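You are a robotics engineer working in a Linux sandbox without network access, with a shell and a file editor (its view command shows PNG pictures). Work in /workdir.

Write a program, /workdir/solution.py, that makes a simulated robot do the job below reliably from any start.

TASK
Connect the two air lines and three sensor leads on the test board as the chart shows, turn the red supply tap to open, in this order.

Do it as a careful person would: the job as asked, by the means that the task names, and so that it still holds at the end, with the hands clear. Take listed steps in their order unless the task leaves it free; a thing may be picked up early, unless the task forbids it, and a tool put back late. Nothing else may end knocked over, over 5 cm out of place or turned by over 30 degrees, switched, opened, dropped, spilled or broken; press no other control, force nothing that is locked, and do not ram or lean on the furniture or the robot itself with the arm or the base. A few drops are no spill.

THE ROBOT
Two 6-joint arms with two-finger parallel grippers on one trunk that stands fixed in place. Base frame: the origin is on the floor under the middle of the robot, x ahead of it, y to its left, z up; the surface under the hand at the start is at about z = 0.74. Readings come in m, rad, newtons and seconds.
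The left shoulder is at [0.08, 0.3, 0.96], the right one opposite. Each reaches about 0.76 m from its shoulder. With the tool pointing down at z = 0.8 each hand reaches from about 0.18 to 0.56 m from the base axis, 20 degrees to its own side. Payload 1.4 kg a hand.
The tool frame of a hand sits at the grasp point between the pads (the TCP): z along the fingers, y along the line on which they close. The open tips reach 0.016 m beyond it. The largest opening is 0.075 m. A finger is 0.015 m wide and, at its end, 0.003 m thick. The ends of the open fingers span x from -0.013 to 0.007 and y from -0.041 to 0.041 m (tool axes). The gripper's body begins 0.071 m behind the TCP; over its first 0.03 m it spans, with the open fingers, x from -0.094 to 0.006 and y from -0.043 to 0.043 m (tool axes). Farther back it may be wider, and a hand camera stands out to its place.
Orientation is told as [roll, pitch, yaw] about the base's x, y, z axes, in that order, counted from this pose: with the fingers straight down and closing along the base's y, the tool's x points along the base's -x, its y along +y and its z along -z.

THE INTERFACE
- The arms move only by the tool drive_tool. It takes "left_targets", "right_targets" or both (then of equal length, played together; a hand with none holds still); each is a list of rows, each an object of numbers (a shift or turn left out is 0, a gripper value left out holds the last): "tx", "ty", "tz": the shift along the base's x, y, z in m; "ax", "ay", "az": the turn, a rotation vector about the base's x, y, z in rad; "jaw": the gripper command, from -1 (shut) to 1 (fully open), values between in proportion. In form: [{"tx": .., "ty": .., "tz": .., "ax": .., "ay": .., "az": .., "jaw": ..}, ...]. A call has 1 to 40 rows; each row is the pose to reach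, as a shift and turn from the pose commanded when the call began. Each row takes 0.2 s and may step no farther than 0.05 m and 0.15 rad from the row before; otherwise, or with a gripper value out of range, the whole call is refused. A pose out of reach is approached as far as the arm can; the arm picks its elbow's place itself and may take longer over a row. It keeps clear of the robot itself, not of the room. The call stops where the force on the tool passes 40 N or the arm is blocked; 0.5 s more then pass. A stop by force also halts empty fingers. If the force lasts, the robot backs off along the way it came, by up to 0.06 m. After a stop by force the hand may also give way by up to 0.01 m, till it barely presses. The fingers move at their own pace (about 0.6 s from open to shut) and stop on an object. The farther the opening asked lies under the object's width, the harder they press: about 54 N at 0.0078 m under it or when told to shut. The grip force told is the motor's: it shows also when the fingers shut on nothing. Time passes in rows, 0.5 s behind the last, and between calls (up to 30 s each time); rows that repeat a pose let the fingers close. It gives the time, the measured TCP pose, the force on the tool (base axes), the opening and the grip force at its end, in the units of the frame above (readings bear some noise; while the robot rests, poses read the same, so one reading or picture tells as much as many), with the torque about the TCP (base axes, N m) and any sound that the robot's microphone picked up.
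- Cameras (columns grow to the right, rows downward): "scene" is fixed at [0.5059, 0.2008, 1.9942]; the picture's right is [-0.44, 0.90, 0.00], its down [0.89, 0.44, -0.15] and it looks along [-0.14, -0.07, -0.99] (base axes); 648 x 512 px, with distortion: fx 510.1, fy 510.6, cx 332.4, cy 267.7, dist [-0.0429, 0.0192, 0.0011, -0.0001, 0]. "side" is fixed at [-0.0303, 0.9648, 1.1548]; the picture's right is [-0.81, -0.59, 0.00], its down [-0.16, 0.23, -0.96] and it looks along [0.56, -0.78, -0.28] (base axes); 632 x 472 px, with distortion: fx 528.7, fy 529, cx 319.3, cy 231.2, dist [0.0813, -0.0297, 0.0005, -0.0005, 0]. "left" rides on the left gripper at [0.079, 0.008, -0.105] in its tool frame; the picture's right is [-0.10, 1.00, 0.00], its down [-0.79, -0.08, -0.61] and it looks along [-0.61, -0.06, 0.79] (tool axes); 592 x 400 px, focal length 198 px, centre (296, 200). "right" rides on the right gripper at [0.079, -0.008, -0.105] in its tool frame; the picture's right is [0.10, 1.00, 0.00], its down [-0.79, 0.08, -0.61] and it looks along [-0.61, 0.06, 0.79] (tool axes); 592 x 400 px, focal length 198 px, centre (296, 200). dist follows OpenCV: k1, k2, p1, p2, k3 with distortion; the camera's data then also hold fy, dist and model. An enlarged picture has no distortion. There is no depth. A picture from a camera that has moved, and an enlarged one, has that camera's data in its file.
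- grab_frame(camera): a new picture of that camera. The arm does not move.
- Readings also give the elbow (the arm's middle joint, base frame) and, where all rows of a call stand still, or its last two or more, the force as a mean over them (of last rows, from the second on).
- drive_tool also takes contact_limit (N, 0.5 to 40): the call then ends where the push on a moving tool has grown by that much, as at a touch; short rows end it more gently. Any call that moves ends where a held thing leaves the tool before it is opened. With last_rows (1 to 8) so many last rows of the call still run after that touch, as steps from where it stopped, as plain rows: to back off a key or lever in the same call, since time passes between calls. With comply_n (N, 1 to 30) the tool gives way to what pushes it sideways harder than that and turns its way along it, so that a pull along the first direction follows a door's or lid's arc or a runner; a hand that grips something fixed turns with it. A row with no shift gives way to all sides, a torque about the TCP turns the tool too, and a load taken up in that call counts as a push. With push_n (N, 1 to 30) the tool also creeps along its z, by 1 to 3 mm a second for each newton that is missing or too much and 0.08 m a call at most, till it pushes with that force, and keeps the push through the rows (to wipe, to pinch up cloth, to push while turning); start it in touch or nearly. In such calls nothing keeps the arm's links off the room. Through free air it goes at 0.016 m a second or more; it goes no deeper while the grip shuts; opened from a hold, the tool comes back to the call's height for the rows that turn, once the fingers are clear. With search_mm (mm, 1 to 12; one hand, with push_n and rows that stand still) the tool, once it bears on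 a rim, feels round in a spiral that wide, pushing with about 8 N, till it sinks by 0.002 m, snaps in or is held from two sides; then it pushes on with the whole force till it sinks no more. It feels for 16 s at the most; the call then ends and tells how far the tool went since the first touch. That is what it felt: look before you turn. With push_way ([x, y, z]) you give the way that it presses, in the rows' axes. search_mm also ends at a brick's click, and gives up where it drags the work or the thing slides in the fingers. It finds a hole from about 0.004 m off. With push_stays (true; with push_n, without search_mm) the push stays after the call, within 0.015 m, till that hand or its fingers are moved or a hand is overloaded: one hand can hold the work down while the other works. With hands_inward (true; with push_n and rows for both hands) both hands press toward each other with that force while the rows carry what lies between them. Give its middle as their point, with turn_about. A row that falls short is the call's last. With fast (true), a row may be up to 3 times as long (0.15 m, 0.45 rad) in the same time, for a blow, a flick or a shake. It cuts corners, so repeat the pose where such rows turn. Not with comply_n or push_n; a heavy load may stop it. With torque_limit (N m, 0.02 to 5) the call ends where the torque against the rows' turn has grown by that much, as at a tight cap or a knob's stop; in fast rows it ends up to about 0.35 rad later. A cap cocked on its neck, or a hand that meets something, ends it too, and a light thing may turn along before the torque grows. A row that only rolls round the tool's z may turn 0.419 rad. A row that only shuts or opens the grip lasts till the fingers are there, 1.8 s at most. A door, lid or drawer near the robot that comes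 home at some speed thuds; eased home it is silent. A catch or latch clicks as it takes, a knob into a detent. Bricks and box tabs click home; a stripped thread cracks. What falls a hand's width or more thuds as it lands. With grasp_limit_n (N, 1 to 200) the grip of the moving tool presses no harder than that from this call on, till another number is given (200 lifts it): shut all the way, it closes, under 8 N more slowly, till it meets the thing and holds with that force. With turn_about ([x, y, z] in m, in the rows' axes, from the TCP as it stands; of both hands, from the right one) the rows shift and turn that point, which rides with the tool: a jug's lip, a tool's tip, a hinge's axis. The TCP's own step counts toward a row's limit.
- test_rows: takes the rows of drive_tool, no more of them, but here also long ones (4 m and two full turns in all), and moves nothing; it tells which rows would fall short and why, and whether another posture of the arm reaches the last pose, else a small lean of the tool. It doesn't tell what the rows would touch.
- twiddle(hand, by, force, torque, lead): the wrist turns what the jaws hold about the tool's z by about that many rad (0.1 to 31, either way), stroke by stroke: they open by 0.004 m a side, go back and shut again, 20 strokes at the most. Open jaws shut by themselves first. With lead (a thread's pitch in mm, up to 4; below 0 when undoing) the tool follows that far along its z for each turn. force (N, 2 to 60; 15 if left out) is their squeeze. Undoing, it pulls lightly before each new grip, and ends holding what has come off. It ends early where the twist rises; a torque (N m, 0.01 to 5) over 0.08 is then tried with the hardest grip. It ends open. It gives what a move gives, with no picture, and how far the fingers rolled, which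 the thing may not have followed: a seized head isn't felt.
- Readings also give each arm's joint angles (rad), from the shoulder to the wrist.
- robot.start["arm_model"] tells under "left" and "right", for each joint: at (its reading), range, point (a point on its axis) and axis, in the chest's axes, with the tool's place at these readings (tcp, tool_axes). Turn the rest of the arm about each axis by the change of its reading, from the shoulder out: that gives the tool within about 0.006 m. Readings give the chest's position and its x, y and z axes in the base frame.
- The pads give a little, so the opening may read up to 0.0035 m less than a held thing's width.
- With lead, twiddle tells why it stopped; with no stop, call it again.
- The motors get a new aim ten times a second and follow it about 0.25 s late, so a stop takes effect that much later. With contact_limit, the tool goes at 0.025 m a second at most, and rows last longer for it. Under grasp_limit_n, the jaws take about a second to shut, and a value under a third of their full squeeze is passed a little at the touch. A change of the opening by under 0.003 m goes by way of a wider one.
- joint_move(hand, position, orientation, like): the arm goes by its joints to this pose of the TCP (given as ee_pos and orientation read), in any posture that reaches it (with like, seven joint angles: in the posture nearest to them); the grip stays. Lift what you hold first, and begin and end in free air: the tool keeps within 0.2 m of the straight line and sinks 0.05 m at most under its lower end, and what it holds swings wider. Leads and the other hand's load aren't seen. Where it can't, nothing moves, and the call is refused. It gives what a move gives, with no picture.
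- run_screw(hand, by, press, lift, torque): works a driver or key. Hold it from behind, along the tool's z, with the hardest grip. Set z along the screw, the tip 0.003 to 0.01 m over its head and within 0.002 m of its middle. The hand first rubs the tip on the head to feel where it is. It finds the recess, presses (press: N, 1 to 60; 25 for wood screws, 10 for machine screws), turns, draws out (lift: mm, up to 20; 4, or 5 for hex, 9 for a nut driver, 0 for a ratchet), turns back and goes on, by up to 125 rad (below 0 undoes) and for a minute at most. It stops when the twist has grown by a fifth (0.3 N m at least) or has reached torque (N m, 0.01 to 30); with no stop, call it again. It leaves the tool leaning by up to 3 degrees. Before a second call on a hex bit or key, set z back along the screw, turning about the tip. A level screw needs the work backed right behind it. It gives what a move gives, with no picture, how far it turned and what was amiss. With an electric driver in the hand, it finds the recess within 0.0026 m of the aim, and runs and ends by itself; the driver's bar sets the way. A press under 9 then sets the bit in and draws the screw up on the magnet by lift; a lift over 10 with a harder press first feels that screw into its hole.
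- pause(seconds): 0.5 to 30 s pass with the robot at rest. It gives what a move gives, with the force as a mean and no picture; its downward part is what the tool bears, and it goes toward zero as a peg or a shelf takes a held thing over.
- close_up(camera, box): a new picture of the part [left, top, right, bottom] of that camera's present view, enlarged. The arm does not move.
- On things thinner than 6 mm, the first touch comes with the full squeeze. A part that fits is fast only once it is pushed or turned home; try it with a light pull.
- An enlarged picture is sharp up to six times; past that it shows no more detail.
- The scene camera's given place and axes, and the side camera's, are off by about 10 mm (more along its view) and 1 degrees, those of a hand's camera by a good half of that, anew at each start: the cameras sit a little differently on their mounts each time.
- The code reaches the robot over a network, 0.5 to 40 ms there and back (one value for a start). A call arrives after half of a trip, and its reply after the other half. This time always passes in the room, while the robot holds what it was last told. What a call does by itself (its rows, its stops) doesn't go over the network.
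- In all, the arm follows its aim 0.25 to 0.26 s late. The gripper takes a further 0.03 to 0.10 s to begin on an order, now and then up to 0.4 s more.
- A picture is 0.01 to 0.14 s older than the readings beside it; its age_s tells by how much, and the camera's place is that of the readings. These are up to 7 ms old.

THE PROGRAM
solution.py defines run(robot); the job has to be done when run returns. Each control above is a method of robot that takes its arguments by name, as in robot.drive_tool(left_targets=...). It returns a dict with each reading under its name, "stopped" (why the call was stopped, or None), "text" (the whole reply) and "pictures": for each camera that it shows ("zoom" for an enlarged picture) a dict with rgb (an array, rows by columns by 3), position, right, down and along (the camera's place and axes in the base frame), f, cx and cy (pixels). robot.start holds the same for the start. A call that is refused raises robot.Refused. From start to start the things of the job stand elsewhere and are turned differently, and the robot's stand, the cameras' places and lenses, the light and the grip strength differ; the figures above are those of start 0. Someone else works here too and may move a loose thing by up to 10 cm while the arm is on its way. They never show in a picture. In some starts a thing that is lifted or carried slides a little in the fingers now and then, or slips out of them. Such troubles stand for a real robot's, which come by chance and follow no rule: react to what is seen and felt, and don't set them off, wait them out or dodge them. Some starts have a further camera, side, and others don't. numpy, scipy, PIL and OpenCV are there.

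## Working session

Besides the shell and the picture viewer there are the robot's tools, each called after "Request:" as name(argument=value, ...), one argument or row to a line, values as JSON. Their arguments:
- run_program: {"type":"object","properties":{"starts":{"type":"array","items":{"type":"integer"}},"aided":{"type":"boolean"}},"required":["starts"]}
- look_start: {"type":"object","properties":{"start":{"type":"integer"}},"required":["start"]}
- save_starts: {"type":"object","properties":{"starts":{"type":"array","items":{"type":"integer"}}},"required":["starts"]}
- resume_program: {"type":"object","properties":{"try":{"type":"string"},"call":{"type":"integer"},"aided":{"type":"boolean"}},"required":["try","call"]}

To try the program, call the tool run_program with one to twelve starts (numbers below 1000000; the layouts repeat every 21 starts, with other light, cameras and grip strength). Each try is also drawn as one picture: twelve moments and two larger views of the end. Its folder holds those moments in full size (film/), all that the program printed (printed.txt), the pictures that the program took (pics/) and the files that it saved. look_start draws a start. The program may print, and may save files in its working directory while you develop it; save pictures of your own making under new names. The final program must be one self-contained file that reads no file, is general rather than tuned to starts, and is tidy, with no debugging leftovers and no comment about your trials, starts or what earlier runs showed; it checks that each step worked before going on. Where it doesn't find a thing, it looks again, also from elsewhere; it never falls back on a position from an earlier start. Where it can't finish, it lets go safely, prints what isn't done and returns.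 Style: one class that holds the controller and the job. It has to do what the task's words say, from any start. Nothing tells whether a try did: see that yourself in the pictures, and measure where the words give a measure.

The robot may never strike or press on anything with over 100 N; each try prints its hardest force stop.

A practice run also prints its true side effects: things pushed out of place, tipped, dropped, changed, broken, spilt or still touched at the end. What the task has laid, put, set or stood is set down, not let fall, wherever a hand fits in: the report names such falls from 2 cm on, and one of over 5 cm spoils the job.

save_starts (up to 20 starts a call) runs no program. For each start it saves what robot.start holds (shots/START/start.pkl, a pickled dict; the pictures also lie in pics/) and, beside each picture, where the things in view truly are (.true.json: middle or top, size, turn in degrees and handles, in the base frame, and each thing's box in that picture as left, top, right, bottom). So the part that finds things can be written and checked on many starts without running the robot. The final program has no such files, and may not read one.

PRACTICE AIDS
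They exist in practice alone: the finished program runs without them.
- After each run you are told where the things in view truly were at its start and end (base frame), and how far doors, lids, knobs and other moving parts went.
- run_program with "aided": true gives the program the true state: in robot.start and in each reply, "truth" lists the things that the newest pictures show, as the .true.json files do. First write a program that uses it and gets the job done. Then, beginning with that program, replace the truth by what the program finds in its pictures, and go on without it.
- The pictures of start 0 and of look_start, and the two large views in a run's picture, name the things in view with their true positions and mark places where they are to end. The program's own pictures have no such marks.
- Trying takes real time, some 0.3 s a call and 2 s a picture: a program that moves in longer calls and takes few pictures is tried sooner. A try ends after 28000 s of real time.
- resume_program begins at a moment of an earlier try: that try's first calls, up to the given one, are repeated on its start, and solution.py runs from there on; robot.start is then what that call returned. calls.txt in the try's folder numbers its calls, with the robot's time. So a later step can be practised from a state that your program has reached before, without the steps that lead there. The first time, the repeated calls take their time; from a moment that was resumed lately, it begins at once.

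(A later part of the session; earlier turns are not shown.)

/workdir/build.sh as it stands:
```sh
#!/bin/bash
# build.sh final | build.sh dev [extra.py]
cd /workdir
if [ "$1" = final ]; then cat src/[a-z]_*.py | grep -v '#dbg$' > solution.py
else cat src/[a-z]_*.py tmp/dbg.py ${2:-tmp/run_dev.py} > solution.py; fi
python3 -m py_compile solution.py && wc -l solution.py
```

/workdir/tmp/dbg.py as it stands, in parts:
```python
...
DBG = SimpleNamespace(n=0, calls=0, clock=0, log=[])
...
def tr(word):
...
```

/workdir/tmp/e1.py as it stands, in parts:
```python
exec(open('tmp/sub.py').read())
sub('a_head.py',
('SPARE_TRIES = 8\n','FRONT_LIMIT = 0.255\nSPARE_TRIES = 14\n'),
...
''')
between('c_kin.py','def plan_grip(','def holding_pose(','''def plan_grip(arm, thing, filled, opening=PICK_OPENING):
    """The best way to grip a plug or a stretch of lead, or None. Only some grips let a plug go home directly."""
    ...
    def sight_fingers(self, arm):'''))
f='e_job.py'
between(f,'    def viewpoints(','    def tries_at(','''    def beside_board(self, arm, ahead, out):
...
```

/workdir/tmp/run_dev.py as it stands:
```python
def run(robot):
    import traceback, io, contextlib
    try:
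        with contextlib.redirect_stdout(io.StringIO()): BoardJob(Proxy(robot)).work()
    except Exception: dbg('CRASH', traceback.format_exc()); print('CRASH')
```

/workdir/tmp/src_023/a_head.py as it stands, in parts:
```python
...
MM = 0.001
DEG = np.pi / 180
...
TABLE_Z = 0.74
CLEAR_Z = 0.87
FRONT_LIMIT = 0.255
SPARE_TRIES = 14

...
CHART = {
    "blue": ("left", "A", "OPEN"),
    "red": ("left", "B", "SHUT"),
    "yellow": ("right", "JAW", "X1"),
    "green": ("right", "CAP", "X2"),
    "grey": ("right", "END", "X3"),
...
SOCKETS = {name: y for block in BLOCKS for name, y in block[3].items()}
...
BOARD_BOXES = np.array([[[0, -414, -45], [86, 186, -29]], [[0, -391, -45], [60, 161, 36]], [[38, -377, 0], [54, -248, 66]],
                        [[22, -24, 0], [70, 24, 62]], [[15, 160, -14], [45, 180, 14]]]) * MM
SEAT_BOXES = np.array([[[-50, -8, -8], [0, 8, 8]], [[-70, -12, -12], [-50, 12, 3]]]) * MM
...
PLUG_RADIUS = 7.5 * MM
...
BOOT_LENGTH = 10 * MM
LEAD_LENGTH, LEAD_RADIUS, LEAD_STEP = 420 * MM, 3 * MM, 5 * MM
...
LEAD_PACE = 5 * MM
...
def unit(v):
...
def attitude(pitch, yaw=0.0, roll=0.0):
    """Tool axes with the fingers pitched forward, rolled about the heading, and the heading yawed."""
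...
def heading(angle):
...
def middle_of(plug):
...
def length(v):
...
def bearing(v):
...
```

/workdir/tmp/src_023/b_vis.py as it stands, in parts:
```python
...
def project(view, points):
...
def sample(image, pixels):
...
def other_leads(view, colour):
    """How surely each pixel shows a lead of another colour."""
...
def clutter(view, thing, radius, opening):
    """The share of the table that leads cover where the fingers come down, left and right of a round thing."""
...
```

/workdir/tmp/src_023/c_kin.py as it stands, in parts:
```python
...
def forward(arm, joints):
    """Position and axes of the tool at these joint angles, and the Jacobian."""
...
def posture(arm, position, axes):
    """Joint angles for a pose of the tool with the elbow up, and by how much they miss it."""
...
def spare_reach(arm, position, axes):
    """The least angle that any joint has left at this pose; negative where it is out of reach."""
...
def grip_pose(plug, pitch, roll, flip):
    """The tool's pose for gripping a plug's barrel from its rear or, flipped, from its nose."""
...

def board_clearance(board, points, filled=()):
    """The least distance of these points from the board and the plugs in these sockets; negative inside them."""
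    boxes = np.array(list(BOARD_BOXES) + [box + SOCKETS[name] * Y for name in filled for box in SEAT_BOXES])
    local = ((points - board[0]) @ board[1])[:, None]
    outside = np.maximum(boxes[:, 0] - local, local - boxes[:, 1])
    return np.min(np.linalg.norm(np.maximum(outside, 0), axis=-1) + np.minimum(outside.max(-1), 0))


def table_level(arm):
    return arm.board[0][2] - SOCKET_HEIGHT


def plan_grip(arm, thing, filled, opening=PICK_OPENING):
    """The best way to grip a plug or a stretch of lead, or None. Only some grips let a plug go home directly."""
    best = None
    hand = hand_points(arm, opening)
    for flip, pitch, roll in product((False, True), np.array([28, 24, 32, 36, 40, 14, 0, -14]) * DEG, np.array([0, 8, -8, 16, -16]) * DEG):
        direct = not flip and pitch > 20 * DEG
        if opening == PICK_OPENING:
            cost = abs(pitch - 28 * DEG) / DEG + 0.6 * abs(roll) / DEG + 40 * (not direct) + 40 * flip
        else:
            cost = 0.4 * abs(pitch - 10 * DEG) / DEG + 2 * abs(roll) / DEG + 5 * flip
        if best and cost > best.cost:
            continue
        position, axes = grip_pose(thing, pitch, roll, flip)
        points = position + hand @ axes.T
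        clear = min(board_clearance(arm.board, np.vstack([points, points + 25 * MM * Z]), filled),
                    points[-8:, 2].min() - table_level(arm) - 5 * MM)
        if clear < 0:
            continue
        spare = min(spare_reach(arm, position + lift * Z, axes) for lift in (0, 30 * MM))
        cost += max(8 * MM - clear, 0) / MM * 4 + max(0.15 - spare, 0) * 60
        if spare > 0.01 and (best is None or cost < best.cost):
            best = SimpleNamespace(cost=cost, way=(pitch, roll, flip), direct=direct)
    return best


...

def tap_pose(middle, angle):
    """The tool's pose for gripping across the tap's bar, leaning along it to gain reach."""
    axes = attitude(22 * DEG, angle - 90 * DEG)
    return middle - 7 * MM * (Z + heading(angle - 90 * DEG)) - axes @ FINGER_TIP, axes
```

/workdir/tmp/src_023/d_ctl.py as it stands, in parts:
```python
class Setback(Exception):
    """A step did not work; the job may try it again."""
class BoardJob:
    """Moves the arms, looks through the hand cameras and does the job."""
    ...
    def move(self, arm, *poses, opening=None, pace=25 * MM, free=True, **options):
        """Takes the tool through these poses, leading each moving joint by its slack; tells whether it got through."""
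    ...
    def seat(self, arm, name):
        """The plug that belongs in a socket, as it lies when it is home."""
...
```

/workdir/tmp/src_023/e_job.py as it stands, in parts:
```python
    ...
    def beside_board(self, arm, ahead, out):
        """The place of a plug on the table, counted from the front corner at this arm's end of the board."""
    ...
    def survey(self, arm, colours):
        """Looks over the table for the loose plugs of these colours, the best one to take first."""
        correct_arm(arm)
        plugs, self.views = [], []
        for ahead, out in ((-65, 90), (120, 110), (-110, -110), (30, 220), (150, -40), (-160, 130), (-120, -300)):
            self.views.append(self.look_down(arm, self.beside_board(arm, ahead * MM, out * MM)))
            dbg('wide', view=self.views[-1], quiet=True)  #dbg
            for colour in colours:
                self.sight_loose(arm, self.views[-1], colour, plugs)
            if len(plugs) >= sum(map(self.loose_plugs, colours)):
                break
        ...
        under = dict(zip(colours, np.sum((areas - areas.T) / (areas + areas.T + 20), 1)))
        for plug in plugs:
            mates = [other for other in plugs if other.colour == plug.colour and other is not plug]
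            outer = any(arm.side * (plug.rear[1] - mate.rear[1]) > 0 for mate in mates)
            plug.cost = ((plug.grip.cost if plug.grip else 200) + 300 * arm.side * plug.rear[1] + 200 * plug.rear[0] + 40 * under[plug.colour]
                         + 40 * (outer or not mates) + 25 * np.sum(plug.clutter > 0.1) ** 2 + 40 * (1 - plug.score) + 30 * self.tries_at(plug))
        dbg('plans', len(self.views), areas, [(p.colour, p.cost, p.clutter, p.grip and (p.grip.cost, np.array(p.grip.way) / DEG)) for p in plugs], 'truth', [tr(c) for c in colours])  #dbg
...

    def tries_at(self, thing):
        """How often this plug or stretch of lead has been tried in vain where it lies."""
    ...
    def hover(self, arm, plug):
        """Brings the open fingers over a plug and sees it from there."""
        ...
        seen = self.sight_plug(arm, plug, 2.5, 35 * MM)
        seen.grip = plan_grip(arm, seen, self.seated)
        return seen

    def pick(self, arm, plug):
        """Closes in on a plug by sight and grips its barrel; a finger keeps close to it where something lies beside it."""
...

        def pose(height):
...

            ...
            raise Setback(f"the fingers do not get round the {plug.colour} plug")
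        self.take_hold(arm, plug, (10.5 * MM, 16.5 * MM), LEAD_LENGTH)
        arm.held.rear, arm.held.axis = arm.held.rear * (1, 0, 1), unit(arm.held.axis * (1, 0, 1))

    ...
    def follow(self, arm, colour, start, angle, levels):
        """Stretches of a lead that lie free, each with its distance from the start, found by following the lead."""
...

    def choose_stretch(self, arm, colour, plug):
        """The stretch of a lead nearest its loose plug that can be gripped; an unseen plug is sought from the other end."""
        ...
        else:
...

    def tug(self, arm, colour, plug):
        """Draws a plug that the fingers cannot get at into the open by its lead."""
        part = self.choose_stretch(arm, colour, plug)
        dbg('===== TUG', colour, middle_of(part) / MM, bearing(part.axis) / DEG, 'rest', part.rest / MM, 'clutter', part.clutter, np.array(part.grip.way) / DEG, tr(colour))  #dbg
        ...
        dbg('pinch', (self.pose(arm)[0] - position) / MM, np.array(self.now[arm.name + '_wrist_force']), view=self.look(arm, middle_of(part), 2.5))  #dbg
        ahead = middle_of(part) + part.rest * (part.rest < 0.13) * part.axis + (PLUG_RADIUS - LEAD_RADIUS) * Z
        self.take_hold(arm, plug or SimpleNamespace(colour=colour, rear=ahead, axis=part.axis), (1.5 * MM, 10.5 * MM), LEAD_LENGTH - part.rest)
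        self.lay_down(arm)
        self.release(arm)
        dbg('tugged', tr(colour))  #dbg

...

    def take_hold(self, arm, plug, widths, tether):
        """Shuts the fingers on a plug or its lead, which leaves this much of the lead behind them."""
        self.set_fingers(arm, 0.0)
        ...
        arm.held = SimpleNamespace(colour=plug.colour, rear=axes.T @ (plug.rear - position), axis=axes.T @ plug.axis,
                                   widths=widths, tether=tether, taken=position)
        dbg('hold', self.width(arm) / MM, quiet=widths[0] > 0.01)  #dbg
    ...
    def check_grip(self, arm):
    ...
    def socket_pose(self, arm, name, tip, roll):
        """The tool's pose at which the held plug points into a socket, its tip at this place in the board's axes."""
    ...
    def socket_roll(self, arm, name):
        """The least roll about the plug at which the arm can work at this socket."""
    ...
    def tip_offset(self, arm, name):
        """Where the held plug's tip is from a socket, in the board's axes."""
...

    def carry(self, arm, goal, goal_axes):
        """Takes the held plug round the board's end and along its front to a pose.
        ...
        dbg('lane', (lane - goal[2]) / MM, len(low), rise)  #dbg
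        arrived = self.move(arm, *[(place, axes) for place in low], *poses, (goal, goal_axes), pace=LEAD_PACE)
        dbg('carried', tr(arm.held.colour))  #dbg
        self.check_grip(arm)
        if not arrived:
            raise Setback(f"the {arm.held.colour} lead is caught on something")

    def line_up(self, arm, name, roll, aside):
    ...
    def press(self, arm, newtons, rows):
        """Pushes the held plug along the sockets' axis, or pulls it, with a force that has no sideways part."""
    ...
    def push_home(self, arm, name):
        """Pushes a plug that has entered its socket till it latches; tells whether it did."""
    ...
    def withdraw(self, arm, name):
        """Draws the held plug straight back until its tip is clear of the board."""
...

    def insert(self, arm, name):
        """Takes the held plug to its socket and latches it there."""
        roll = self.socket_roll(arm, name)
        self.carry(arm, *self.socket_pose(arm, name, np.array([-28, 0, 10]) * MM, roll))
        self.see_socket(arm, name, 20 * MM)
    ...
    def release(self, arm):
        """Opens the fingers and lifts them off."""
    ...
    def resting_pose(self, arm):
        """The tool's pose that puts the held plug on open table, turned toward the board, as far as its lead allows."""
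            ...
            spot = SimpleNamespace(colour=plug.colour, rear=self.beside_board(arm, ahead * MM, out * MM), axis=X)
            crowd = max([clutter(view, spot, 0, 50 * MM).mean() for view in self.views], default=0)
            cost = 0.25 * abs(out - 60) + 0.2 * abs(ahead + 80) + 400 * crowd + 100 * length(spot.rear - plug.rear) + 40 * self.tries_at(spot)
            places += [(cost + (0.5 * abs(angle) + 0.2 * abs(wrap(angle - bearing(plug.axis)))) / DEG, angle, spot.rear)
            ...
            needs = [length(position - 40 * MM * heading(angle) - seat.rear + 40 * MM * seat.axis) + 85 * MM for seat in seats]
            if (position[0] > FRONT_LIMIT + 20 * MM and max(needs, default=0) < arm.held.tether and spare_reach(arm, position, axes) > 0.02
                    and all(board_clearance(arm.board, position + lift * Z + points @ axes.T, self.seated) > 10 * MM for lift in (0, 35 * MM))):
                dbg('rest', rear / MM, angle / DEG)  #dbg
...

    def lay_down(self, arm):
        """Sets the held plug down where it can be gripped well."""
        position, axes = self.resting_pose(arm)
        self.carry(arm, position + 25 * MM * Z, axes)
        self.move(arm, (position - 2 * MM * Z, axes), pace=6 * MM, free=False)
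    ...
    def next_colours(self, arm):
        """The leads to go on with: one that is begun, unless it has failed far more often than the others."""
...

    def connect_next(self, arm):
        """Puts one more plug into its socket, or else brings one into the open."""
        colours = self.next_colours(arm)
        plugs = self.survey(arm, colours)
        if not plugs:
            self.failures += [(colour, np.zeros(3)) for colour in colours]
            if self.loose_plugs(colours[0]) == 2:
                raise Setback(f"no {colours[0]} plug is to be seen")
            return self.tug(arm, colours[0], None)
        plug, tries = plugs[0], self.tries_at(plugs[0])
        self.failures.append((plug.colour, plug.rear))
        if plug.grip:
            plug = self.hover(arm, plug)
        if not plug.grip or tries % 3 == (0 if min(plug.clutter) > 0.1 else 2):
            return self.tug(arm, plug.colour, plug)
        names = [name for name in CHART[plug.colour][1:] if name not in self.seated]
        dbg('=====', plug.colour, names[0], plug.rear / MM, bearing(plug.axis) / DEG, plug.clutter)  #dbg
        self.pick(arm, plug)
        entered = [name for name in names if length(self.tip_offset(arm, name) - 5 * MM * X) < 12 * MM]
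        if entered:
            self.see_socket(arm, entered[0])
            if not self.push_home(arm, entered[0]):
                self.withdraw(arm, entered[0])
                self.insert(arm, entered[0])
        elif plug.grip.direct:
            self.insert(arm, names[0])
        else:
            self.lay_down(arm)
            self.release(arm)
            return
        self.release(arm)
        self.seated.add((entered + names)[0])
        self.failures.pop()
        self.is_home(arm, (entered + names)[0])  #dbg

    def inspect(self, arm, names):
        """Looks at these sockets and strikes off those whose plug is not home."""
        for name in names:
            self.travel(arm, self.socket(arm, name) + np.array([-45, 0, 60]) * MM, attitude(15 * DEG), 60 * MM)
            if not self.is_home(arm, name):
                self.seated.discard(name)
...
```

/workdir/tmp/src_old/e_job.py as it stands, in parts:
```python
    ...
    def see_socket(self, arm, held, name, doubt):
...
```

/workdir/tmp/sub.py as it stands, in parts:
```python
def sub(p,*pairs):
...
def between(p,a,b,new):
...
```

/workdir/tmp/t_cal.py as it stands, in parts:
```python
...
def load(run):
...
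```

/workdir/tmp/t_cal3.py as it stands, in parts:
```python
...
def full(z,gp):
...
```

```bash
cd /workdir && python3 - <<'E'
exec(open('tmp/sub.py').read())
sub('a_head.py',('''CLEAR_Z = 0.87
FRONT_LIMIT = 0.255
''','''CLEAR_Z, HOIST_Z = 0.87, 1.35
FRONT_LIMIT, SIDE_LIMIT = 0.255, 0.58
STAND_BOX = np.array([[-0.2, -0.445, 0.0], [0.18, 0.445, 0.842]])
'''))
between('c_kin.py','def board_clearance(','def table_level(','''def box_clearance(boxes, points):
    """The least distance of these points from these boxes; negative inside them."""
    outside = np.maximum(boxes[:, 0] - points[:, None], points[:, None] - boxes[:, 1])
    return np.min(np.linalg.norm(np.maximum(outside, 0), axis=-1) + np.minimum(outside.max(-1), 0))


def board_clearance(board, points, filled=()):
    """The least distance of these points from the board and the plugs in these sockets."""
    boxes = np.array(list(BOARD_BOXES) + [box + SOCKETS[name] * Y for name in filled for box in SEAT_BOXES])
    return box_clearance(boxes, (points - board[0]) @ board[1])


def clearance(arm, points, filled):
    """The least distance of these points, as they are or a little lifted, from the board and the robot's stand."""
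    return min(board_clearance(arm.board, np.vstack([points, points + 25 * MM * Z]), filled), box_clearance(STAND_BOX[None], points))


''')
sub('c_kin.py',('''        clear = min(board_clearance(arm.board, np.vstack([points, points + 25 * MM * Z]), filled),
                    points[-8:, 2].min() - table_level(arm) - 5 * MM)
''','''        clear = min(clearance(arm, points, filled), points[-8:, 2].min() - table_level(arm) - 5 * MM)
'''),
('def tap_pose(','''def aloft(arm, place, z):
    """The tool's pose at this height over a place, or as near as the arm reaches, tipped up the more the higher it is."""
    outward = (place - arm.points[0]) * (1, 1, 0)
    position = arm.points[0] + outward * min(np.interp(z, (0.9, HOIST_Z), (0.56, 0.42)) / length(outward), 1)
    return np.r_[position[:2], z], attitude(np.interp(z, (0.85, HOIST_Z), (28, 100)) * DEG, 0.5 * bearing(outward))


def tap_pose('''))

between('e_job.py','    def choose_stretch(','        best = None\n        for part in sorted','''    def choose_stretch(self, arm, plug):
        """The stretch of a lead nearest its plug that can be gripped."""
        colour = plug.colour
        parts = self.follow(arm, colour, plug.rear - BOOT_LENGTH * plug.axis, bearing(-plug.axis), np.full(32, table_level(arm) + LEAD_RADIUS))
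        for part in parts:
            part.rear, part.axis, part.rest = part.rear + 22 * MM * part.axis, -part.axis, part.along + BOOT_LENGTH
''')
sub('e_job.py',('''    def tug(self, arm, colour, plug):''','''    def tug(self, arm, plug):'''),
('part = self.choose_stretch(arm, colour, plug)','colour, part = plug.colour, self.choose_stretch(arm, plug)'),
('''        ahead = middle_of(part) + part.rest * (part.rest < 0.13) * part.axis + (PLUG_RADIUS - LEAD_RADIUS) * Z
        self.take_hold(arm, plug or SimpleNamespace(colour=colour, rear=ahead, axis=part.axis), (1.5 * MM, 10.5 * MM), LEAD_LENGTH - part.rest)
        self.lay_down(arm)
''','''        self.take_hold(arm, plug, (1.5 * MM, 10.5 * MM))
        self.lay_down(arm, self.drag)
'''),
('''(10.5 * MM, 16.5 * MM), LEAD_LENGTH)''','''(10.5 * MM, 16.5 * MM))'''),
('''    def take_hold(self, arm, plug, widths, tether):
        """Shuts the fingers on a plug or its lead, which leaves this much of the lead behind them."""''','''    def take_hold(self, arm, plug, widths):
        """Shuts the fingers on a plug or its lead, which must leave them between these widths apart."""'''),
('widths=widths, tether=tether, taken','widths=widths, taken'),
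('    def carry(self, arm, goal, goal_axes):','    def drag(self, arm, goal, goal_axes):'),
('''        arrived = self.move(arm, *[(place, axes) for place in low], *poses, (goal, goal_axes), pace=LEAD_PACE)
        dbg('carried', tr(arm.held.colour))  #dbg
        self.check_grip(arm)
        if not arrived:
            raise Setback(f"the {arm.held.colour} lead is caught on something")
''','''        self.carry(arm, *[(place, axes) for place in low], *poses, (goal, goal_axes), pace=LEAD_PACE)

    def carry(self, arm, *poses, pace):
        arrived = self.move(arm, *poses, pace=pace)
        dbg('carried', tr(arm.held.colour))  #dbg
        self.check_grip(arm)
        if not arrived:
            raise Setback(f"the {arm.held.colour} lead is caught on something")

    def crowding(self, colour, spot):
        """The share of the table round a spot that the other leads covered in the last wide pictures."""
        patch = spot + np.array(list(product(np.arange(-30, 31, 5), np.arange(-30, 31, 5), [0]))) * MM
        return max([sample(other_leads(view, colour), project(view, patch)).mean() for view in self.views], default=0)

    def landing(self, arm, goal):
        """An open spot for the far plug of a lead that is laid out toward this place."""
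        spots = [self.beside_board(arm, ahead * MM, out * MM) for ahead, out in product(range(-110, 51, 20), range(-340, 241, 20))]

        def cost(spot):
            line = np.linspace(spot + 50 * MM * unit(spot - goal) * (1, 1, 0), goal - 40 * MM * X, 30)
            return (abs(length(spot - goal) - 0.3) + 0.3 * abs(spot[0] - goal[0]) + 0.5 * self.crowding(arm.held.colour, spot)
                    + 0.1 * (arm.side * (spot[1] - goal[1]) < 0) + (abs(spot[1]) > SIDE_LIMIT)
                    + 3 * max(50 * MM - board_clearance(arm.board, line[:8], self.seated), 0) + (board_clearance(arm.board, line) < 10 * MM))

        return min((spot for spot in spots if 0.18 < length(spot - goal) < 0.36), key=cost)

    def hoist(self, arm, goal, goal_axes):
        """Lifts the held plug till its lead hangs free of everything, then lays the lead out on the way to a pose."""
        position, axes = self.pose(arm)
        spot, level = self.landing(arm, goal), table_level(arm)
        dbg('hoist', spot / MM, self.crowding(arm.held.colour, spot))  #dbg
        self.carry(arm, (np.r_[position[:2], CLEAR_Z], axes), *[aloft(arm, position, z) for z in (1.0, 1.15, HOIST_Z)], pace=2 * LEAD_PACE)
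        dbg('aloft', [tr(c) for c in CHART if CHART[c][0] == arm.name])  #dbg
        self.carry(arm, aloft(arm, spot, HOIST_Z), aloft(arm, spot, level + LEAD_LENGTH + 90 * MM), pace=2 * LEAD_PACE)
        way = (goal - spot) * (1, 1, 0)
        laying = [aloft(arm, spot + share * way, level + LEAD_LENGTH + 80 * MM - share * length(way)) for share in (0.2, 0.6, 1)]
        self.carry(arm, *laying, (np.r_[goal[:2], CLEAR_Z], goal_axes), (goal, goal_axes), pace=1.6 * LEAD_PACE)
'''),
('''    def insert(self, arm, name):
        """Takes the held plug to its socket and latches it there."""
        roll = self.socket_roll(arm, name)
        self.carry(arm, *self''','''    def unplug(self, arm, name):
        """Takes a plug out of its socket again and keeps it in the hand."""
        self.seated.discard(name)
        plug = self.seat(arm, name)
        plug.grip = plan_grip(arm, plug, self.seated)
        dbg('===== UNPLUG', name, plug.grip and np.array(plug.grip.way) / DEG, tr(plug.colour))  #dbg
        try:
            if not plug.grip:
                raise Setback(f"the plug in {name} cannot be gripped")
            self.pick(arm, self.hover(arm, plug))
            before = self.pose(arm)[0]
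            for newtons in (16, 20, 24):
                self.press(arm, -newtons, 4)
                dbg('pulled', newtons, (before - self.pose(arm)[0]) / MM, self.sounds[-8:])  #dbg
                if length(before - self.pose(arm)[0]) > 10 * MM:
                    return self.withdraw(arm, name)
            self.press(arm, 0, 3)
            raise Setback(f"the plug in {name} does not come out with a light pull")
        except Setback:
            self.seated.add(name)
            raise

    def insert(self, arm, name, bring):
        """Brings the held plug to its socket in this way and latches it there."""
        roll = self.socket_roll(arm, name)
        bring(arm, *self'''),
('''            crowd = max([clutter(view, spot, 0, 50 * MM).mean() for view in self.views], default=0)
            cost = 0.25 * abs(out - 60) + 0.2 * abs(ahead + 80) + 400 * crowd + 100''','''            cost = 0.25 * abs(out - 60) + 0.2 * abs(ahead + 80) + 400 * self.crowding(plug.colour, spot.rear) + 100'''),
('''< arm.held.tether and spare_reach(arm, position, axes) > 0.02
                    and all(board_clearance(arm.board, position + lift * Z + points @ axes.T, self.seated) > 10 * MM for lift in (0, 35 * MM))):''','''< LEAD_LENGTH and spare_reach(arm, position, axes) > 0.02
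                    and clearance(arm, position + points @ axes.T, self.seated) > 10 * MM):'''),
('''    def lay_down(self, arm):
        """Sets the held plug down where it can be gripped well."""
        position, axes = self.resting_pose(arm)
        self.carry(arm, position''','''    def lay_down(self, arm, bring):
        """Sets the held plug down where it can be gripped well."""
        position, axes = self.resting_pose(arm)
        bring(arm, position'''),
('''                self.lay_down(arm)
            except''','''                self.lay_down(arm, self.drag)
            except'''),
('''            outer = any(arm.side * (plug.rear[1] - mate.rear[1]) > 0 for mate in mates)
''','''            plug.leading = any(arm.side * (mate.rear[1] - plug.rear[1]) > 0 for mate in mates)
            plug.draped = any(board_clearance(arm.board, end.rear - np.outer(np.arange(0, 0.19, 0.01), end.axis)) < 5 * MM for end in mates + [plug])
'''),
('40 * (outer or not mates)','40 * (not plug.leading)'),
)
between('e_job.py','    def connect_next(','    def inspect(','''    def connect_next(self, arm):
        """Puts one more plug into its socket, or else brings one into the open."""
        colours = self.next_colours(arm)
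        plugs = self.survey(arm, colours)
        plug = plugs[0] if plugs else SimpleNamespace(colour=colours[0], rear=np.zeros(3), grip=None)
        tries = self.tries_at(plug)
        self.failures.append((plug.colour, plug.rear))
        home = [name for name in CHART[plug.colour][1:] if name in self.seated]
        seen = self.hover(arm, plug) if plug.grip and tries % 3 < 2 else None
        if seen and seen.grip:
            self.connect(arm, seen, self.drag if home or (plug.leading and not plug.draped and not DBG.hoist) else self.hoist)
            self.failures.pop()
        elif home:
            self.unplug(arm, home[0])
            self.insert(arm, home[0], self.hoist)
            self.seated.add(home[0])
        elif plugs:
            self.tug(arm, plug)
        else:
            raise Setback(f"no {plug.colour} plug is to be seen")
        self.release(arm)

    def connect(self, arm, plug, bring):
        """Picks a plug up and latches it in its socket, or lays it down where a better grip is to be had."""
        names = [name for name in CHART[plug.colour][1:] if name not in self.seated]
        dbg('=====', plug.colour, names[0], plug.rear / MM, bearing(plug.axis) / DEG, plug.clutter, bring.__name__, 'regrip' * (not plug.grip.direct))  #dbg
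        self.pick(arm, plug)
        entered = [name for name in names if length(self.tip_offset(arm, name) - 5 * MM * X) < 12 * MM]
        if entered:
            self.see_socket(arm, entered[0])
            if not self.push_home(arm, entered[0]):
                self.withdraw(arm, entered[0])
                self.insert(arm, entered[0], self.drag)
        elif plug.grip.direct:
            self.insert(arm, names[0], bring)
        else:
            return self.lay_down(arm, bring)
        self.seated.add((entered + names)[0])

''')
sub('e_job.py',('''        self.lay_down(arm, self.drag)
        self.release(arm)
        dbg('tugged\'''','''        self.lay_down(arm, self.drag)
        dbg('tugged\''''),
('''        seen.grip = plan_grip(arm, seen, self.seated)
        return seen''','''        seen.grip = plan_grip(arm, seen, self.seated)
        return seen'''),
('''            self.pick(arm, self.hover(arm, plug))
''','''            seen = self.hover(arm, plug)
            seen.grip = plug.grip
            self.pick(arm, seen)
'''))
E
echo "DBG.hoist = True" >> tmp/dbg.py; ./build.sh dev
cat > tmp/t_smoke.py <<'E'
import pickle,time,sys,os
os.makedirs('/tmp/smoke',exist_ok=True)
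src=''.join(open(f'/workdir/src/{f}.py').read() for f in ['a_head','b_vis','c_kin','d_ctl','e_job'])
os.chdir('/tmp/smoke'); exec(compile(src+open('/workdir/tmp/dbg.py').read(),'all','exec')); os.chdir('/workdir')
def dbg(*a,**k): print(*a) if not a[0].startswith(' ') else 0
def dload(path):
    d=pickle.load(open(path,'rb')); v=SimpleNamespace(**d['view']); v.rgb=v.rgb.astype(np.float32); v.masks={}; d['v']=v; return d
start=pickle.load(open('shots/1/start.pkl','rb'))
class J(BoardJob):
    def joints(s,arm): return arm.aim if arm.aim is not None else BoardJob.joints(s,arm)
    def width(s,arm): return s.w
    def drive(s,arm,aims,opening=None,**o):
        arm.aim=aims[-1]; A=np.array(aims); print('   drive',len(aims),np.round(forward(arm,aims[-1])[0]*1000),'spare %.2f'%min((A-arm.limits[0]).min(),(arm.limits[1]-A).min()),'step %.2f'%np.abs(np.diff(A,axis=0)).max()); 
        if opening is not None: s.w=max(opening,0.014)
        return True
    def look(s,arm,point=None,zoom=1): return s.v
j=J(SimpleNamespace(start=start)); j.w=0.014
for h,col,name,rear,ang,view in (('left','blue','A',(598,383,747),20,'runs/023_start6/d008.pkl'),('left','red','B',(400,560,747),75,'runs/023_start5/d008.pkl'),('right','yellow','JAW',(630,-255,747),-3,'runs/017_start4/d097.pkl'),('right','grey','END',(400,-540,747),-60,'runs/017_start4/d097.pkl')):
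    arm=j.arms[h]; j.v=dload(view)['v']; j.views=[j.v]; arm.board=(np.array([0.449,0.165,0.783]),np.eye(3))
    plug=SimpleNamespace(colour=col,rear=np.array(rear)*MM,axis=heading(ang*DEG)); g=plan_grip(arm,plug,set()); print(np.array(g.way)/DEG)
    arm.aim=posture(arm,*grip_pose(plug,*g.way))[0]; j.take_hold(arm,plug,(0.01,0.017)); t=time.time()
    j.hoist(arm,*j.socket_pose(arm,name,np.array([-28,0,10])*MM,0)); print(time.time()-t)
    j.lay_down(arm,j.hoist)
E
python3 tmp/t_smoke.py | grep -v 'carried\|aloft\|hold'
```

```text
1719 solution.py
[24.  0.  0.]
   drive 4 [602. 384. 759.] spare 0.61 step 0.00
hoist [339.  491.  747.5] 0.061205115
   drive 71 [ 464.  362. 1370.] spare 0.36 step 0.08
   drive 33 [ 336.  487. 1245.] spare 0.89 step 0.04
   drive 80 [372. 193. 796.] spare 0.69 step 0.06
0.27563977241516113
rest [379.  381.  747.5] 0.0
hoist [379.  571.  747.5] 0.0
   drive 63 [ 372.  192. 1354.] spare 0.73 step 0.04
   drive 56 [ 380.  569. 1240.] spare 0.89 step 0.05
   drive 74 [377. 379. 776.] spare 0.67 step 0.06
   drive 8 [381. 381. 752.] spare 0.65 step 0.02
[28.  0.  0.]
   drive 4 [401. 563. 759.] spare 1.12 step 0.00
hoist [379.  431.  747.5] 0.0
   drive 78 [ 395.  561. 1352.] spare 0.88 step 0.04
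   drive 27 [ 375.  428. 1246.] spare 0.95 step 0.03
   drive 77 [372. 142. 796.] spare 0.75 step 0.06
0.22911310195922852
rest [379.  411.  747.5] 0.0
hoist [379.  111.  747.5] 0.0
   drive 61 [ 374.  139. 1353.] spare 0.77 step 0.04
   drive 17 [ 378.  114. 1245.] spare 0.98 step 0.05
   drive 82 [377. 409. 777.] spare 0.64 step 0.05
   drive 8 [379. 410. 752.] spare 0.62 step 0.02
[28.  0.  0.]
   drive 4 [ 633. -255.  759.] spare 0.52 step 0.00
hoist [ 379.  -449.   747.5] 0.0
   drive 74 [ 468. -268. 1370.] spare 0.25 step 0.09
   drive 35 [ 375. -445. 1245.] spare 0.98 step 0.05
   drive 78 [ 375. -150.  795.] spare 0.74 step 0.06
0.26692748069763184
rest [ 379.  -219.   747.5] 0.0
hoist [ 379.  -489.   747.5] 0.0
   drive 62 [ 375. -149. 1354.] spare 0.76 step 0.04
   drive 55 [ 377. -486. 1244.] spare 0.90 step 0.05
   drive 80 [ 376. -221.  776.] spare 0.60 step 0.04
   drive 8 [ 381. -219.  752.] spare 0.57 step 0.02
[28.  0.  0.]
   drive 4 [ 401. -542.  759.] spare 1.02 step 0.00
hoist [ 379.  -489.   747.5] 0.0
   drive 70 [ 404. -547. 1352.] spare 0.96 step 0.04
   drive 21 [ 377. -486. 1244.] spare 0.98 step 0.03
   drive 79 [ 375. -205.  797.] spare 0.63 step 0.05
0.1876060962677002
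rest [ 379.  -189.   747.5] 0.0
hoist [ 379.  -489.   747.5] 0.0
   drive 62 [ 377. -204. 1353.] spare 0.65 step 0.04
   drive 49 [ 378. -486. 1245.] spare 0.91 step 0.04
   drive 82 [ 377. -191.  777.] spare 0.64 step 0.05
   drive 8 [ 379. -190.  752.] spare 0.62 step 0.02
```

```bash
cd /workdir && echo "SPARE_TRIES = 7" >> tmp/dbg.py; ./build.sh dev; rm -rf tmp/src_023; cp -r src tmp/src_026
```

```text
1720 solution.py
```

Request:
run_program(
  starts=[1,3,4,5,6,14,15,19],
  aided=true,
)

```text
start 1: the program ran to its end; ended at 777 s after 515 calls; force stops 0; side effects: none; picture: runs/026_start1/film.png
truly, at the start (base frame, m): blue air line middle [0.431, 0.422, 0.745]; blue air plug middle [0.549, 0.446, 0.747], turned -92.0 degrees; blue air plug middle [0.556, 0.395, 0.747], turned -92.0 degrees; red air line middle [0.38, 0.481, 0.746]; red air plug middle [0.49, 0.544, 0.747], turned -69.0 degrees; red air plug middle [0.493, 0.509, 0.747], turned -63.0 degrees; yellow sensor lead middle [0.342, -0.362, 0.743]; yellow sensor plug middle [0.446, -0.299, 0.747], turned -71.0 degrees; yellow sensor plug middle [0.462, -0.346, 0.747], turned -71.0 degrees; green sensor lead middle [0.501, -0.439, 0.743]; green sensor plug middle [0.594, -0.361, 0.747], turned -62.0 degrees; green sensor plug middle [0.618, -0.405, 0.747], turned -62.0 degrees; grey sensor lead middle [0.294, -0.512, 0.743]; grey sensor plug middle [0.414, -0.491, 0.747], turned -92.0 degrees; grey sensor plug middle [0.412, -0.541, 0.747], turned -92.0 degrees; red supply tap middle [0.494, 0.165, 0.834], turned to 0.0 degrees (shut 0.0, open 90.0)
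truly, at the end (base frame, m): blue air line middle [0.323, 0.219, 0.77]; blue air plug middle [0.436, 0.249, 0.782], turned 90.0 degrees; blue air plug middle [0.436, 0.191, 0.782], turned 90.0 degrees; red air line middle [0.321, 0.219, 0.762]; red air plug middle [0.436, 0.301, 0.782], turned -90.0 degrees; red air plug middle [0.436, 0.139, 0.782], turned -91.0 degrees; yellow sensor lead middle [0.352, -0.033, 0.765]; yellow sensor plug middle [0.433, -0.146, 0.782], turned -91.0 degrees; yellow sensor plug middle [0.433, 0.076, 0.782], turned -90.0 degrees; green sensor lead middle [0.328, -0.04, 0.767]; green sensor plug middle [0.433, -0.09, 0.782], turned -90.0 degrees; green sensor plug middle [0.433, 0.025, 0.783], turned -89.0 degrees; grey sensor lead middle [0.344, -0.111, 0.764]; grey sensor plug middle [0.433, -0.202, 0.782], turned -90.0 degrees; grey sensor plug middle [0.433, -0.026, 0.782], turned -90.0 degrees; red supply tap middle [0.494, 0.165, 0.834], turned to 90.0 degrees (shut 0.0, open 90.0)
truly, parts that move: red supply tap turns from 0 (shut) to 90 (open) degrees: 0 at the start, 0 to 90 on the way, 90 at the end

start 3: the program ran to its end; ended at 821 s after 511 calls; force stops 0; side effects: none; picture: runs/026_start3/film.png
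truly, at the start (base frame, m): blue air line middle [0.423, 0.47, 0.744]; blue air plug middle [0.545, 0.498, 0.747], turned -91.0 degrees; blue air plug middle [0.544, 0.448, 0.747], turned -91.0 degrees; red air line middle [0.299, 0.541, 0.744]; red air plug middle [0.421, 0.562, 0.747], turned -92.0 degrees; red air plug middle [0.419, 0.512, 0.747], turned -92.0 degrees; yellow sensor lead middle [0.264, -0.282, 0.743]; yellow sensor plug middle [0.381, -0.252, 0.747], turned -87.0 degrees; yellow sensor plug middle [0.384, -0.301, 0.747], turned -87.0 degrees; green sensor lead middle [0.401, -0.367, 0.743]; green sensor plug middle [0.511, -0.312, 0.747], turned -73.0 degrees; green sensor plug middle [0.521, -0.361, 0.747], turned -73.0 degrees; grey sensor lead middle [0.422, -0.503, 0.746]; grey sensor plug middle [0.54, -0.472, 0.747], turned 107.0 degrees; grey sensor plug middle [0.53, -0.523, 0.748], turned 72.0 degrees; red supply tap middle [0.494, 0.215, 0.834], turned to 0.0 degrees (shut 0.0, open 90.0)
truly, at the end (base frame, m): blue air line middle [0.317, 0.265, 0.764]; blue air plug middle [0.436, 0.299, 0.782], turned -90.0 degrees; blue air plug middle [0.436, 0.241, 0.782], turned -90.0 degrees; red air line middle [0.321, 0.269, 0.762]; red air plug middle [0.435, 0.351, 0.782], turned -90.0 degrees; red air plug middle [0.436, 0.189, 0.782], turned -90.0 degrees; yellow sensor lead middle [0.353, 0.017, 0.764]; yellow sensor plug middle [0.433, -0.096, 0.781], turned -91.0 degrees; yellow sensor plug middle [0.433, 0.126, 0.782], turned -90.0 degrees; green sensor lead middle [0.328, 0.011, 0.763]; green sensor plug middle [0.433, -0.04, 0.781], turned -91.0 degrees; green sensor plug middle [0.433, 0.075, 0.782], turned -90.0 degrees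; grey sensor lead middle [0.354, -0.04, 0.776]; grey sensor plug middle [0.433, -0.151, 0.782], turned 88.0 degrees; grey sensor plug middle [0.433, 0.024, 0.782], turned 91.0 degrees; red supply tap middle [0.494, 0.215, 0.834], turned to 90.0 degrees (shut 0.0, open 90.0)
truly, parts that move: red supply tap turns from 0 (shut) to 90 (open) degrees: 0 at the start, 0 to 90 on the way, 90 at the end

start 4: the program ran to its end; ended at 1106 s after 712 calls; force stops 0; side effects: none; picture: runs/026_start4/film.png
truly, at the start (base frame, m): blue air line middle [0.276, 0.385, 0.744]; blue air plug middle [0.399, 0.404, 0.747], turned -93.0 degrees; blue air plug middle [0.396, 0.355, 0.747], turned -93.0 degrees; red air line middle [0.407, 0.531, 0.744]; red air plug middle [0.522, 0.577, 0.747], turned -80.0 degrees; red air plug middle [0.531, 0.527, 0.747], turned -80.0 degrees; yellow sensor lead middle [0.304, -0.284, 0.743]; yellow sensor plug middle [0.408, -0.221, 0.747], turned -70.0 degrees; yellow sensor plug middle [0.425, -0.268, 0.747], turned -70.0 degrees; green sensor lead middle [0.403, -0.313, 0.744]; green sensor plug middle [0.525, -0.307, 0.747], turned -99.0 degrees; green sensor plug middle [0.516, -0.357, 0.747], turned -100.0 degrees; grey sensor lead middle [0.544, -0.376, 0.743]; grey sensor plug middle [0.65, -0.339, 0.747], turned -130.0 degrees; grey sensor plug middle [0.618, -0.377, 0.747], turned -130.0 degrees; red supply tap middle [0.494, 0.215, 0.834], turned to 0.0 degrees (shut 0.0, open 90.0)
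truly, at the end (base frame, m): blue air line middle [0.323, 0.266, 0.764]; blue air plug middle [0.436, 0.241, 0.782], turned -90.0 degrees; blue air plug middle [0.436, 0.299, 0.782], turned -90.0 degrees; red air line middle [0.32, 0.271, 0.766]; red air plug middle [0.436, 0.351, 0.782], turned -90.0 degrees; red air plug middle [0.436, 0.189, 0.782], turned -90.0 degrees; yellow sensor lead middle [0.351, 0.016, 0.764]; yellow sensor plug middle [0.433, -0.096, 0.781], turned -91.0 degrees; yellow sensor plug middle [0.433, 0.126, 0.782], turned -89.0 degrees; green sensor lead middle [0.338, 0.039, 0.771]; green sensor plug middle [0.433, -0.04, 0.782], turned 89.0 degrees; green sensor plug middle [0.433, 0.075, 0.782], turned 91.0 degrees; grey sensor lead middle [0.348, -0.059, 0.766]; grey sensor plug middle [0.433, -0.152, 0.782], turned -90.0 degrees; grey sensor plug middle [0.433, 0.024, 0.782], turned -90.0 degrees; red supply tap middle [0.494, 0.215, 0.834], turned to 90.0 degrees (shut 0.0, open 90.0)
truly, parts that move: red supply tap turns from 0 (shut) to 90 (open) degrees: 0 at the start, 0 to 90 on the way, 90 at the end

start 5: the program ran to its end; ended at 806 s after 483 calls; force stops 0; side effects: none; picture: runs/026_start5/film.png
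truly, at the start (base frame, m): blue air line middle [0.455, 0.544, 0.744]; blue air plug middle [0.577, 0.531, 0.747], turned -108.0 degrees; blue air plug middle [0.564, 0.483, 0.747], turned -108.0 degrees; red air line middle [0.39, 0.589, 0.746]; red air plug middle [0.505, 0.635, 0.747], turned -79.0 degrees; red air plug middle [0.514, 0.577, 0.748], turned -85.0 degrees; yellow sensor lead middle [0.445, -0.195, 0.743]; yellow sensor plug middle [0.567, -0.184, 0.747], turned -97.0 degrees; yellow sensor plug middle [0.561, -0.233, 0.747], turned -97.0 degrees; green sensor lead middle [0.358, -0.279, 0.743]; green sensor plug middle [0.479, -0.291, 0.747], turned -107.0 degrees; green sensor plug middle [0.464, -0.339, 0.747], turned -107.0 degrees; grey sensor lead middle [0.531, -0.37, 0.743]; grey sensor plug middle [0.651, -0.334, 0.747], turned -98.0 degrees; grey sensor plug middle [0.644, -0.384, 0.747], turned -98.0 degrees; red supply tap middle [0.544, 0.265, 0.834], turned to 0.0 degrees (shut 0.0, open 90.0)
truly, at the end (base frame, m): blue air line middle [0.367, 0.32, 0.764]; blue air plug middle [0.486, 0.349, 0.782], turned -90.0 degrees; blue air plug middle [0.486, 0.291, 0.782], turned -90.0 degrees; red air line middle [0.371, 0.319, 0.762]; red air plug middle [0.486, 0.401, 0.782], turned -90.0 degrees; red air plug middle [0.486, 0.239, 0.782], turned -90.0 degrees; yellow sensor lead middle [0.404, 0.067, 0.762]; yellow sensor plug middle [0.483, -0.046, 0.782], turned -91.0 degrees; yellow sensor plug middle [0.483, 0.175, 0.782], turned 93.0 degrees; green sensor lead middle [0.379, 0.06, 0.763]; green sensor plug middle [0.483, 0.01, 0.782], turned -90.0 degrees; green sensor plug middle [0.483, 0.124, 0.782], turned -87.0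 degrees; grey sensor lead middle [0.392, -0.009, 0.765]; grey sensor plug middle [0.483, -0.102, 0.781], turned -90.0 degrees; grey sensor plug middle [0.483, 0.073, 0.783], turned -89.0 degrees; red supply tap middle [0.544, 0.265, 0.834], turned to 90.0 degrees (shut 0.0, open 90.0)
truly, parts that move: red supply tap turns from 0 (shut) to 90 (open) degrees: 0 at the start, 0 to 90 on the way, 90 at the end

start 6: the program ran to its end; ended at 951 s after 655 calls; force stops 0; side effects: none; picture: runs/026_start6/film.png
truly, at the start (base frame, m): blue air line middle [0.512, 0.325, 0.784]; blue air plug middle [0.605, 0.38, 0.748], turned -72.0 degrees; blue air plug middle [0.618, 0.331, 0.747], turned -70.0 degrees; red air line middle [0.425, 0.466, 0.744]; red air plug middle [0.544, 0.501, 0.747], turned -85.0 degrees; red air plug middle [0.548, 0.451, 0.747], turned -85.0 degrees; yellow sensor lead middle [0.487, -0.28, 0.743]; yellow sensor plug middle [0.597, -0.317, 0.747], turned -107.0 degrees; green sensor lead middle [0.374, -0.395, 0.743]; green sensor plug middle [0.491, -0.361, 0.747], turned -85.0 degrees; green sensor plug middle [0.495, -0.411, 0.747], turned -85.0 degrees; grey sensor lead middle [0.274, -0.567, 0.743]; grey sensor plug middle [0.38, -0.507, 0.747], turned -73.0 degrees; grey sensor plug middle [0.394, -0.555, 0.747], turned -73.0 degrees; red supply tap middle [0.494, 0.165, 0.834], turned to 0.0 degrees (shut 0.0, open 90.0)
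truly, at the end (base frame, m): blue air line middle [0.278, 0.189, 0.704]; blue air plug middle [0.436, 0.191, 0.782], turned -90.0 degrees; blue air plug middle [0.261, 0.153, 0.533], turned 165.0 degrees; red air line middle [0.321, 0.22, 0.762]; red air plug middle [0.436, 0.301, 0.782], turned -90.0 degrees; red air plug middle [0.436, 0.139, 0.782], turned -90.0 degrees; yellow sensor lead middle [0.347, -0.036, 0.767]; yellow sensor plug middle [0.433, -0.146, 0.782], turned -90.0 degrees; yellow sensor plug middle [0.433, 0.076, 0.782], turned -90.0 degrees; green sensor lead middle [0.33, -0.027, 0.763]; green sensor plug middle [0.433, -0.09, 0.781], turned -90.0 degrees; green sensor plug middle [0.433, 0.025, 0.782], turned -90.0 degrees; grey sensor lead middle [0.342, -0.112, 0.765]; grey sensor plug middle [0.433, -0.202, 0.782], turned -90.0 degrees; grey sensor plug middle [0.433, -0.026, 0.782], turned -90.0 degrees; red supply tap middle [0.494, 0.165, 0.834], turned to 0.0 degrees (shut 0.0, open 90.0)
truly, parts that move: red supply tap turns from 0 (shut) to 90 (open) degrees: 0 at the start, 0 to 0 on the way, 0 at the end

start 14: the program ran to its end; ended at 930 s after 593 calls; force stops 0; side effects: none; picture: runs/026_start14/film.png
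truly, at the start (base frame, m): blue air line middle [0.432, 0.545, 0.744]; blue air plug middle [0.556, 0.54, 0.747], turned -104.0 degrees; blue air plug middle [0.544, 0.492, 0.747], turned -104.0 degrees; red air line middle [0.48, 0.729, 0.743]; red air plug middle [0.592, 0.676, 0.747], turned -127.0 degrees; red air plug middle [0.562, 0.636, 0.747], turned -127.0 degrees; yellow sensor lead middle [0.484, -0.108, 0.784]; yellow sensor plug middle [0.579, -0.153, 0.747], turned -124.0 degrees; yellow sensor plug middle [0.551, -0.195, 0.747], turned -124.0 degrees; green sensor lead middle [0.46, -0.324, 0.743]; green sensor plug middle [0.579, -0.3, 0.747], turned -90.0 degrees; green sensor plug middle [0.579, -0.35, 0.747], turned -90.0 degrees; grey sensor lead middle [0.505, -0.501, 0.743]; grey sensor plug middle [0.595, -0.421, 0.747], turned -61.0 degrees; grey sensor plug middle [0.62, -0.464, 0.747], turned -61.0 degrees; red supply tap middle [0.494, 0.265, 0.834], turned to 0.0 degrees (shut 0.0, open 90.0)
truly, at the end (base frame, m): blue air line middle [0.317, 0.32, 0.762]; blue air plug middle [0.436, 0.349, 0.782], turned -90.0 degrees; blue air plug middle [0.436, 0.291, 0.782], turned -90.0 degrees; red air line middle [0.32, 0.32, 0.767]; red air plug middle [0.436, 0.401, 0.782], turned -90.0 degrees; red air plug middle [0.436, 0.239, 0.782], turned -91.0 degrees; yellow sensor lead middle [0.329, 0.057, 0.764]; yellow sensor plug middle [0.433, 0.175, 0.782], turned -87.0 degrees; yellow sensor plug middle [0.433, -0.046, 0.782], turned -91.0 degrees; green sensor lead middle [0.33, 0.086, 0.768]; green sensor plug middle [0.433, 0.01, 0.782], turned -91.0 degrees; green sensor plug middle [0.433, 0.126, 0.782], turned -92.0 degrees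; grey sensor lead middle [0.34, -0.012, 0.767]; grey sensor plug middle [0.433, -0.102, 0.782], turned -90.0 degrees; grey sensor plug middle [0.433, 0.074, 0.782], turned -90.0 degrees; red supply tap middle [0.494, 0.265, 0.834], turned to 0.0 degrees (shut 0.0, open 90.0)
truly, parts that move: red supply tap turns from 0 (shut) to 90 (open) degrees: 0 at the start, 0 to 0 on the way, 0 at the end

start 15: the program ran to its end; ended at 1175 s after 710 calls; force stops 1, the hardest at 40 N; side effects: none; picture: runs/026_start15/film.png
truly, at the start (base frame, m): blue air line middle [0.466, 0.483, 0.744]; blue air plug middle [0.565, 0.544, 0.747], turned -58.0 degrees; blue air plug middle [0.591, 0.502, 0.747], turned -58.0 degrees; red air line middle [0.322, 0.673, 0.744]; red air plug middle [0.446, 0.679, 0.747], turned -99.0 degrees; red air plug middle [0.438, 0.63, 0.747], turned -99.0 degrees; yellow sensor lead middle [0.502, -0.101, 0.791]; yellow sensor plug middle [0.605, -0.116, 0.747], turned -114.0 degrees; yellow sensor plug middle [0.584, -0.162, 0.748], turned -115.0 degrees; green sensor lead middle [0.453, -0.199, 0.743]; green sensor plug middle [0.571, -0.227, 0.747], turned -115.0 degrees; green sensor plug middle [0.55, -0.272, 0.747], turned -115.0 degrees; grey sensor lead middle [0.392, -0.334, 0.743]; grey sensor plug middle [0.512, -0.32, 0.747], turned -95.0 degrees; grey sensor plug middle [0.508, -0.37, 0.747], turned -95.0 degrees; red supply tap middle [0.494, 0.265, 0.834], turned to 0.0 degrees (shut 0.0, open 90.0)
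truly, at the end (base frame, m): blue air line middle [0.321, 0.345, 0.766]; blue air plug middle [0.436, 0.349, 0.782], turned -91.0 degrees; blue air plug middle [0.436, 0.291, 0.782], turned -90.0 degrees; red air line middle [0.321, 0.32, 0.762]; red air plug middle [0.436, 0.401, 0.782], turned -90.0 degrees; red air plug middle [0.436, 0.239, 0.782], turned -90.0 degrees; yellow sensor lead middle [0.346, 0.067, 0.767]; yellow sensor plug middle [0.433, 0.176, 0.783], turned -88.0 degrees; yellow sensor plug middle [0.433, -0.046, 0.782], turned -91.0 degrees; green sensor lead middle [0.33, 0.067, 0.761]; green sensor plug middle [0.433, 0.01, 0.782], turned -91.0 degrees; green sensor plug middle [0.433, 0.125, 0.782], turned -89.0 degrees; grey sensor lead middle [0.349, -0.003, 0.769]; grey sensor plug middle [0.433, -0.101, 0.782], turned -92.0 degrees; grey sensor plug middle [0.433, 0.074, 0.782], turned -89.0 degrees; red supply tap middle [0.494, 0.265, 0.834], turned to 90.0 degrees (shut 0.0, open 90.0)
truly, parts that move: red supply tap turns from 0 (shut) to 90 (open) degrees: 0 at the start, 0 to 90 on the way, 90 at the end

start 19: the program ran to its end; ended at 780 s after 472 calls; force stops 0; side effects: none; picture: runs/026_start19/film.png
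truly, at the start (base frame, m): blue air line middle [0.511, 0.508, 0.746]; blue air plug middle [0.609, 0.449, 0.75], turned 69.0 degrees; blue air plug middle [0.585, 0.413, 0.748], turned 33.0 degrees; red air line middle [0.524, 0.49, 0.753]; red air plug middle [0.601, 0.585, 0.748], turned -48.0 degrees; red air plug middle [0.626, 0.555, 0.748], turned -47.0 degrees; yellow sensor lead middle [0.537, -0.227, 0.78]; yellow sensor plug middle [0.641, -0.205, 0.747], turned -92.0 degrees; yellow sensor plug middle [0.639, -0.255, 0.747], turned -93.0 degrees; green sensor lead middle [0.278, -0.338, 0.743]; green sensor plug middle [0.398, -0.319, 0.747], turned -93.0 degrees; green sensor plug middle [0.396, -0.369, 0.747], turned -93.0 degrees; grey sensor lead middle [0.507, -0.568, 0.743]; grey sensor plug middle [0.614, -0.511, 0.747], turned -74.0 degrees; grey sensor plug middle [0.628, -0.56, 0.747], turned -74.0 degrees; red supply tap middle [0.494, 0.165, 0.834], turned to 0.0 degrees (shut 0.0, open 90.0)
truly, at the end (base frame, m): blue air line middle [0.316, 0.22, 0.764]; blue air plug middle [0.436, 0.249, 0.782], turned -91.0 degrees; blue air plug middle [0.436, 0.191, 0.782], turned -90.0 degrees; red air line middle [0.321, 0.22, 0.762]; red air plug middle [0.436, 0.301, 0.782], turned -89.0 degrees; red air plug middle [0.436, 0.139, 0.782], turned -90.0 degrees; yellow sensor lead middle [0.333, -0.042, 0.763]; yellow sensor plug middle [0.433, 0.076, 0.783], turned 89.0 degrees; yellow sensor plug middle [0.433, -0.146, 0.782], turned -90.0 degrees; green sensor lead middle [0.33, -0.033, 0.762]; green sensor plug middle [0.433, -0.09, 0.782], turned -91.0 degrees; green sensor plug middle [0.433, 0.025, 0.782], turned -90.0 degrees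; grey sensor lead middle [0.342, -0.112, 0.765]; grey sensor plug middle [0.433, -0.202, 0.782], turned -90.0 degrees; grey sensor plug middle [0.433, -0.026, 0.783], turned -90.0 degrees; red supply tap middle [0.494, 0.165, 0.834], turned to 90.0 degrees (shut 0.0, open 90.0)
truly, parts that move: red supply tap turns from 0 (shut) to 90 (open) degrees: 0 at the start, 0 to 90 on the way, 90 at the end
```

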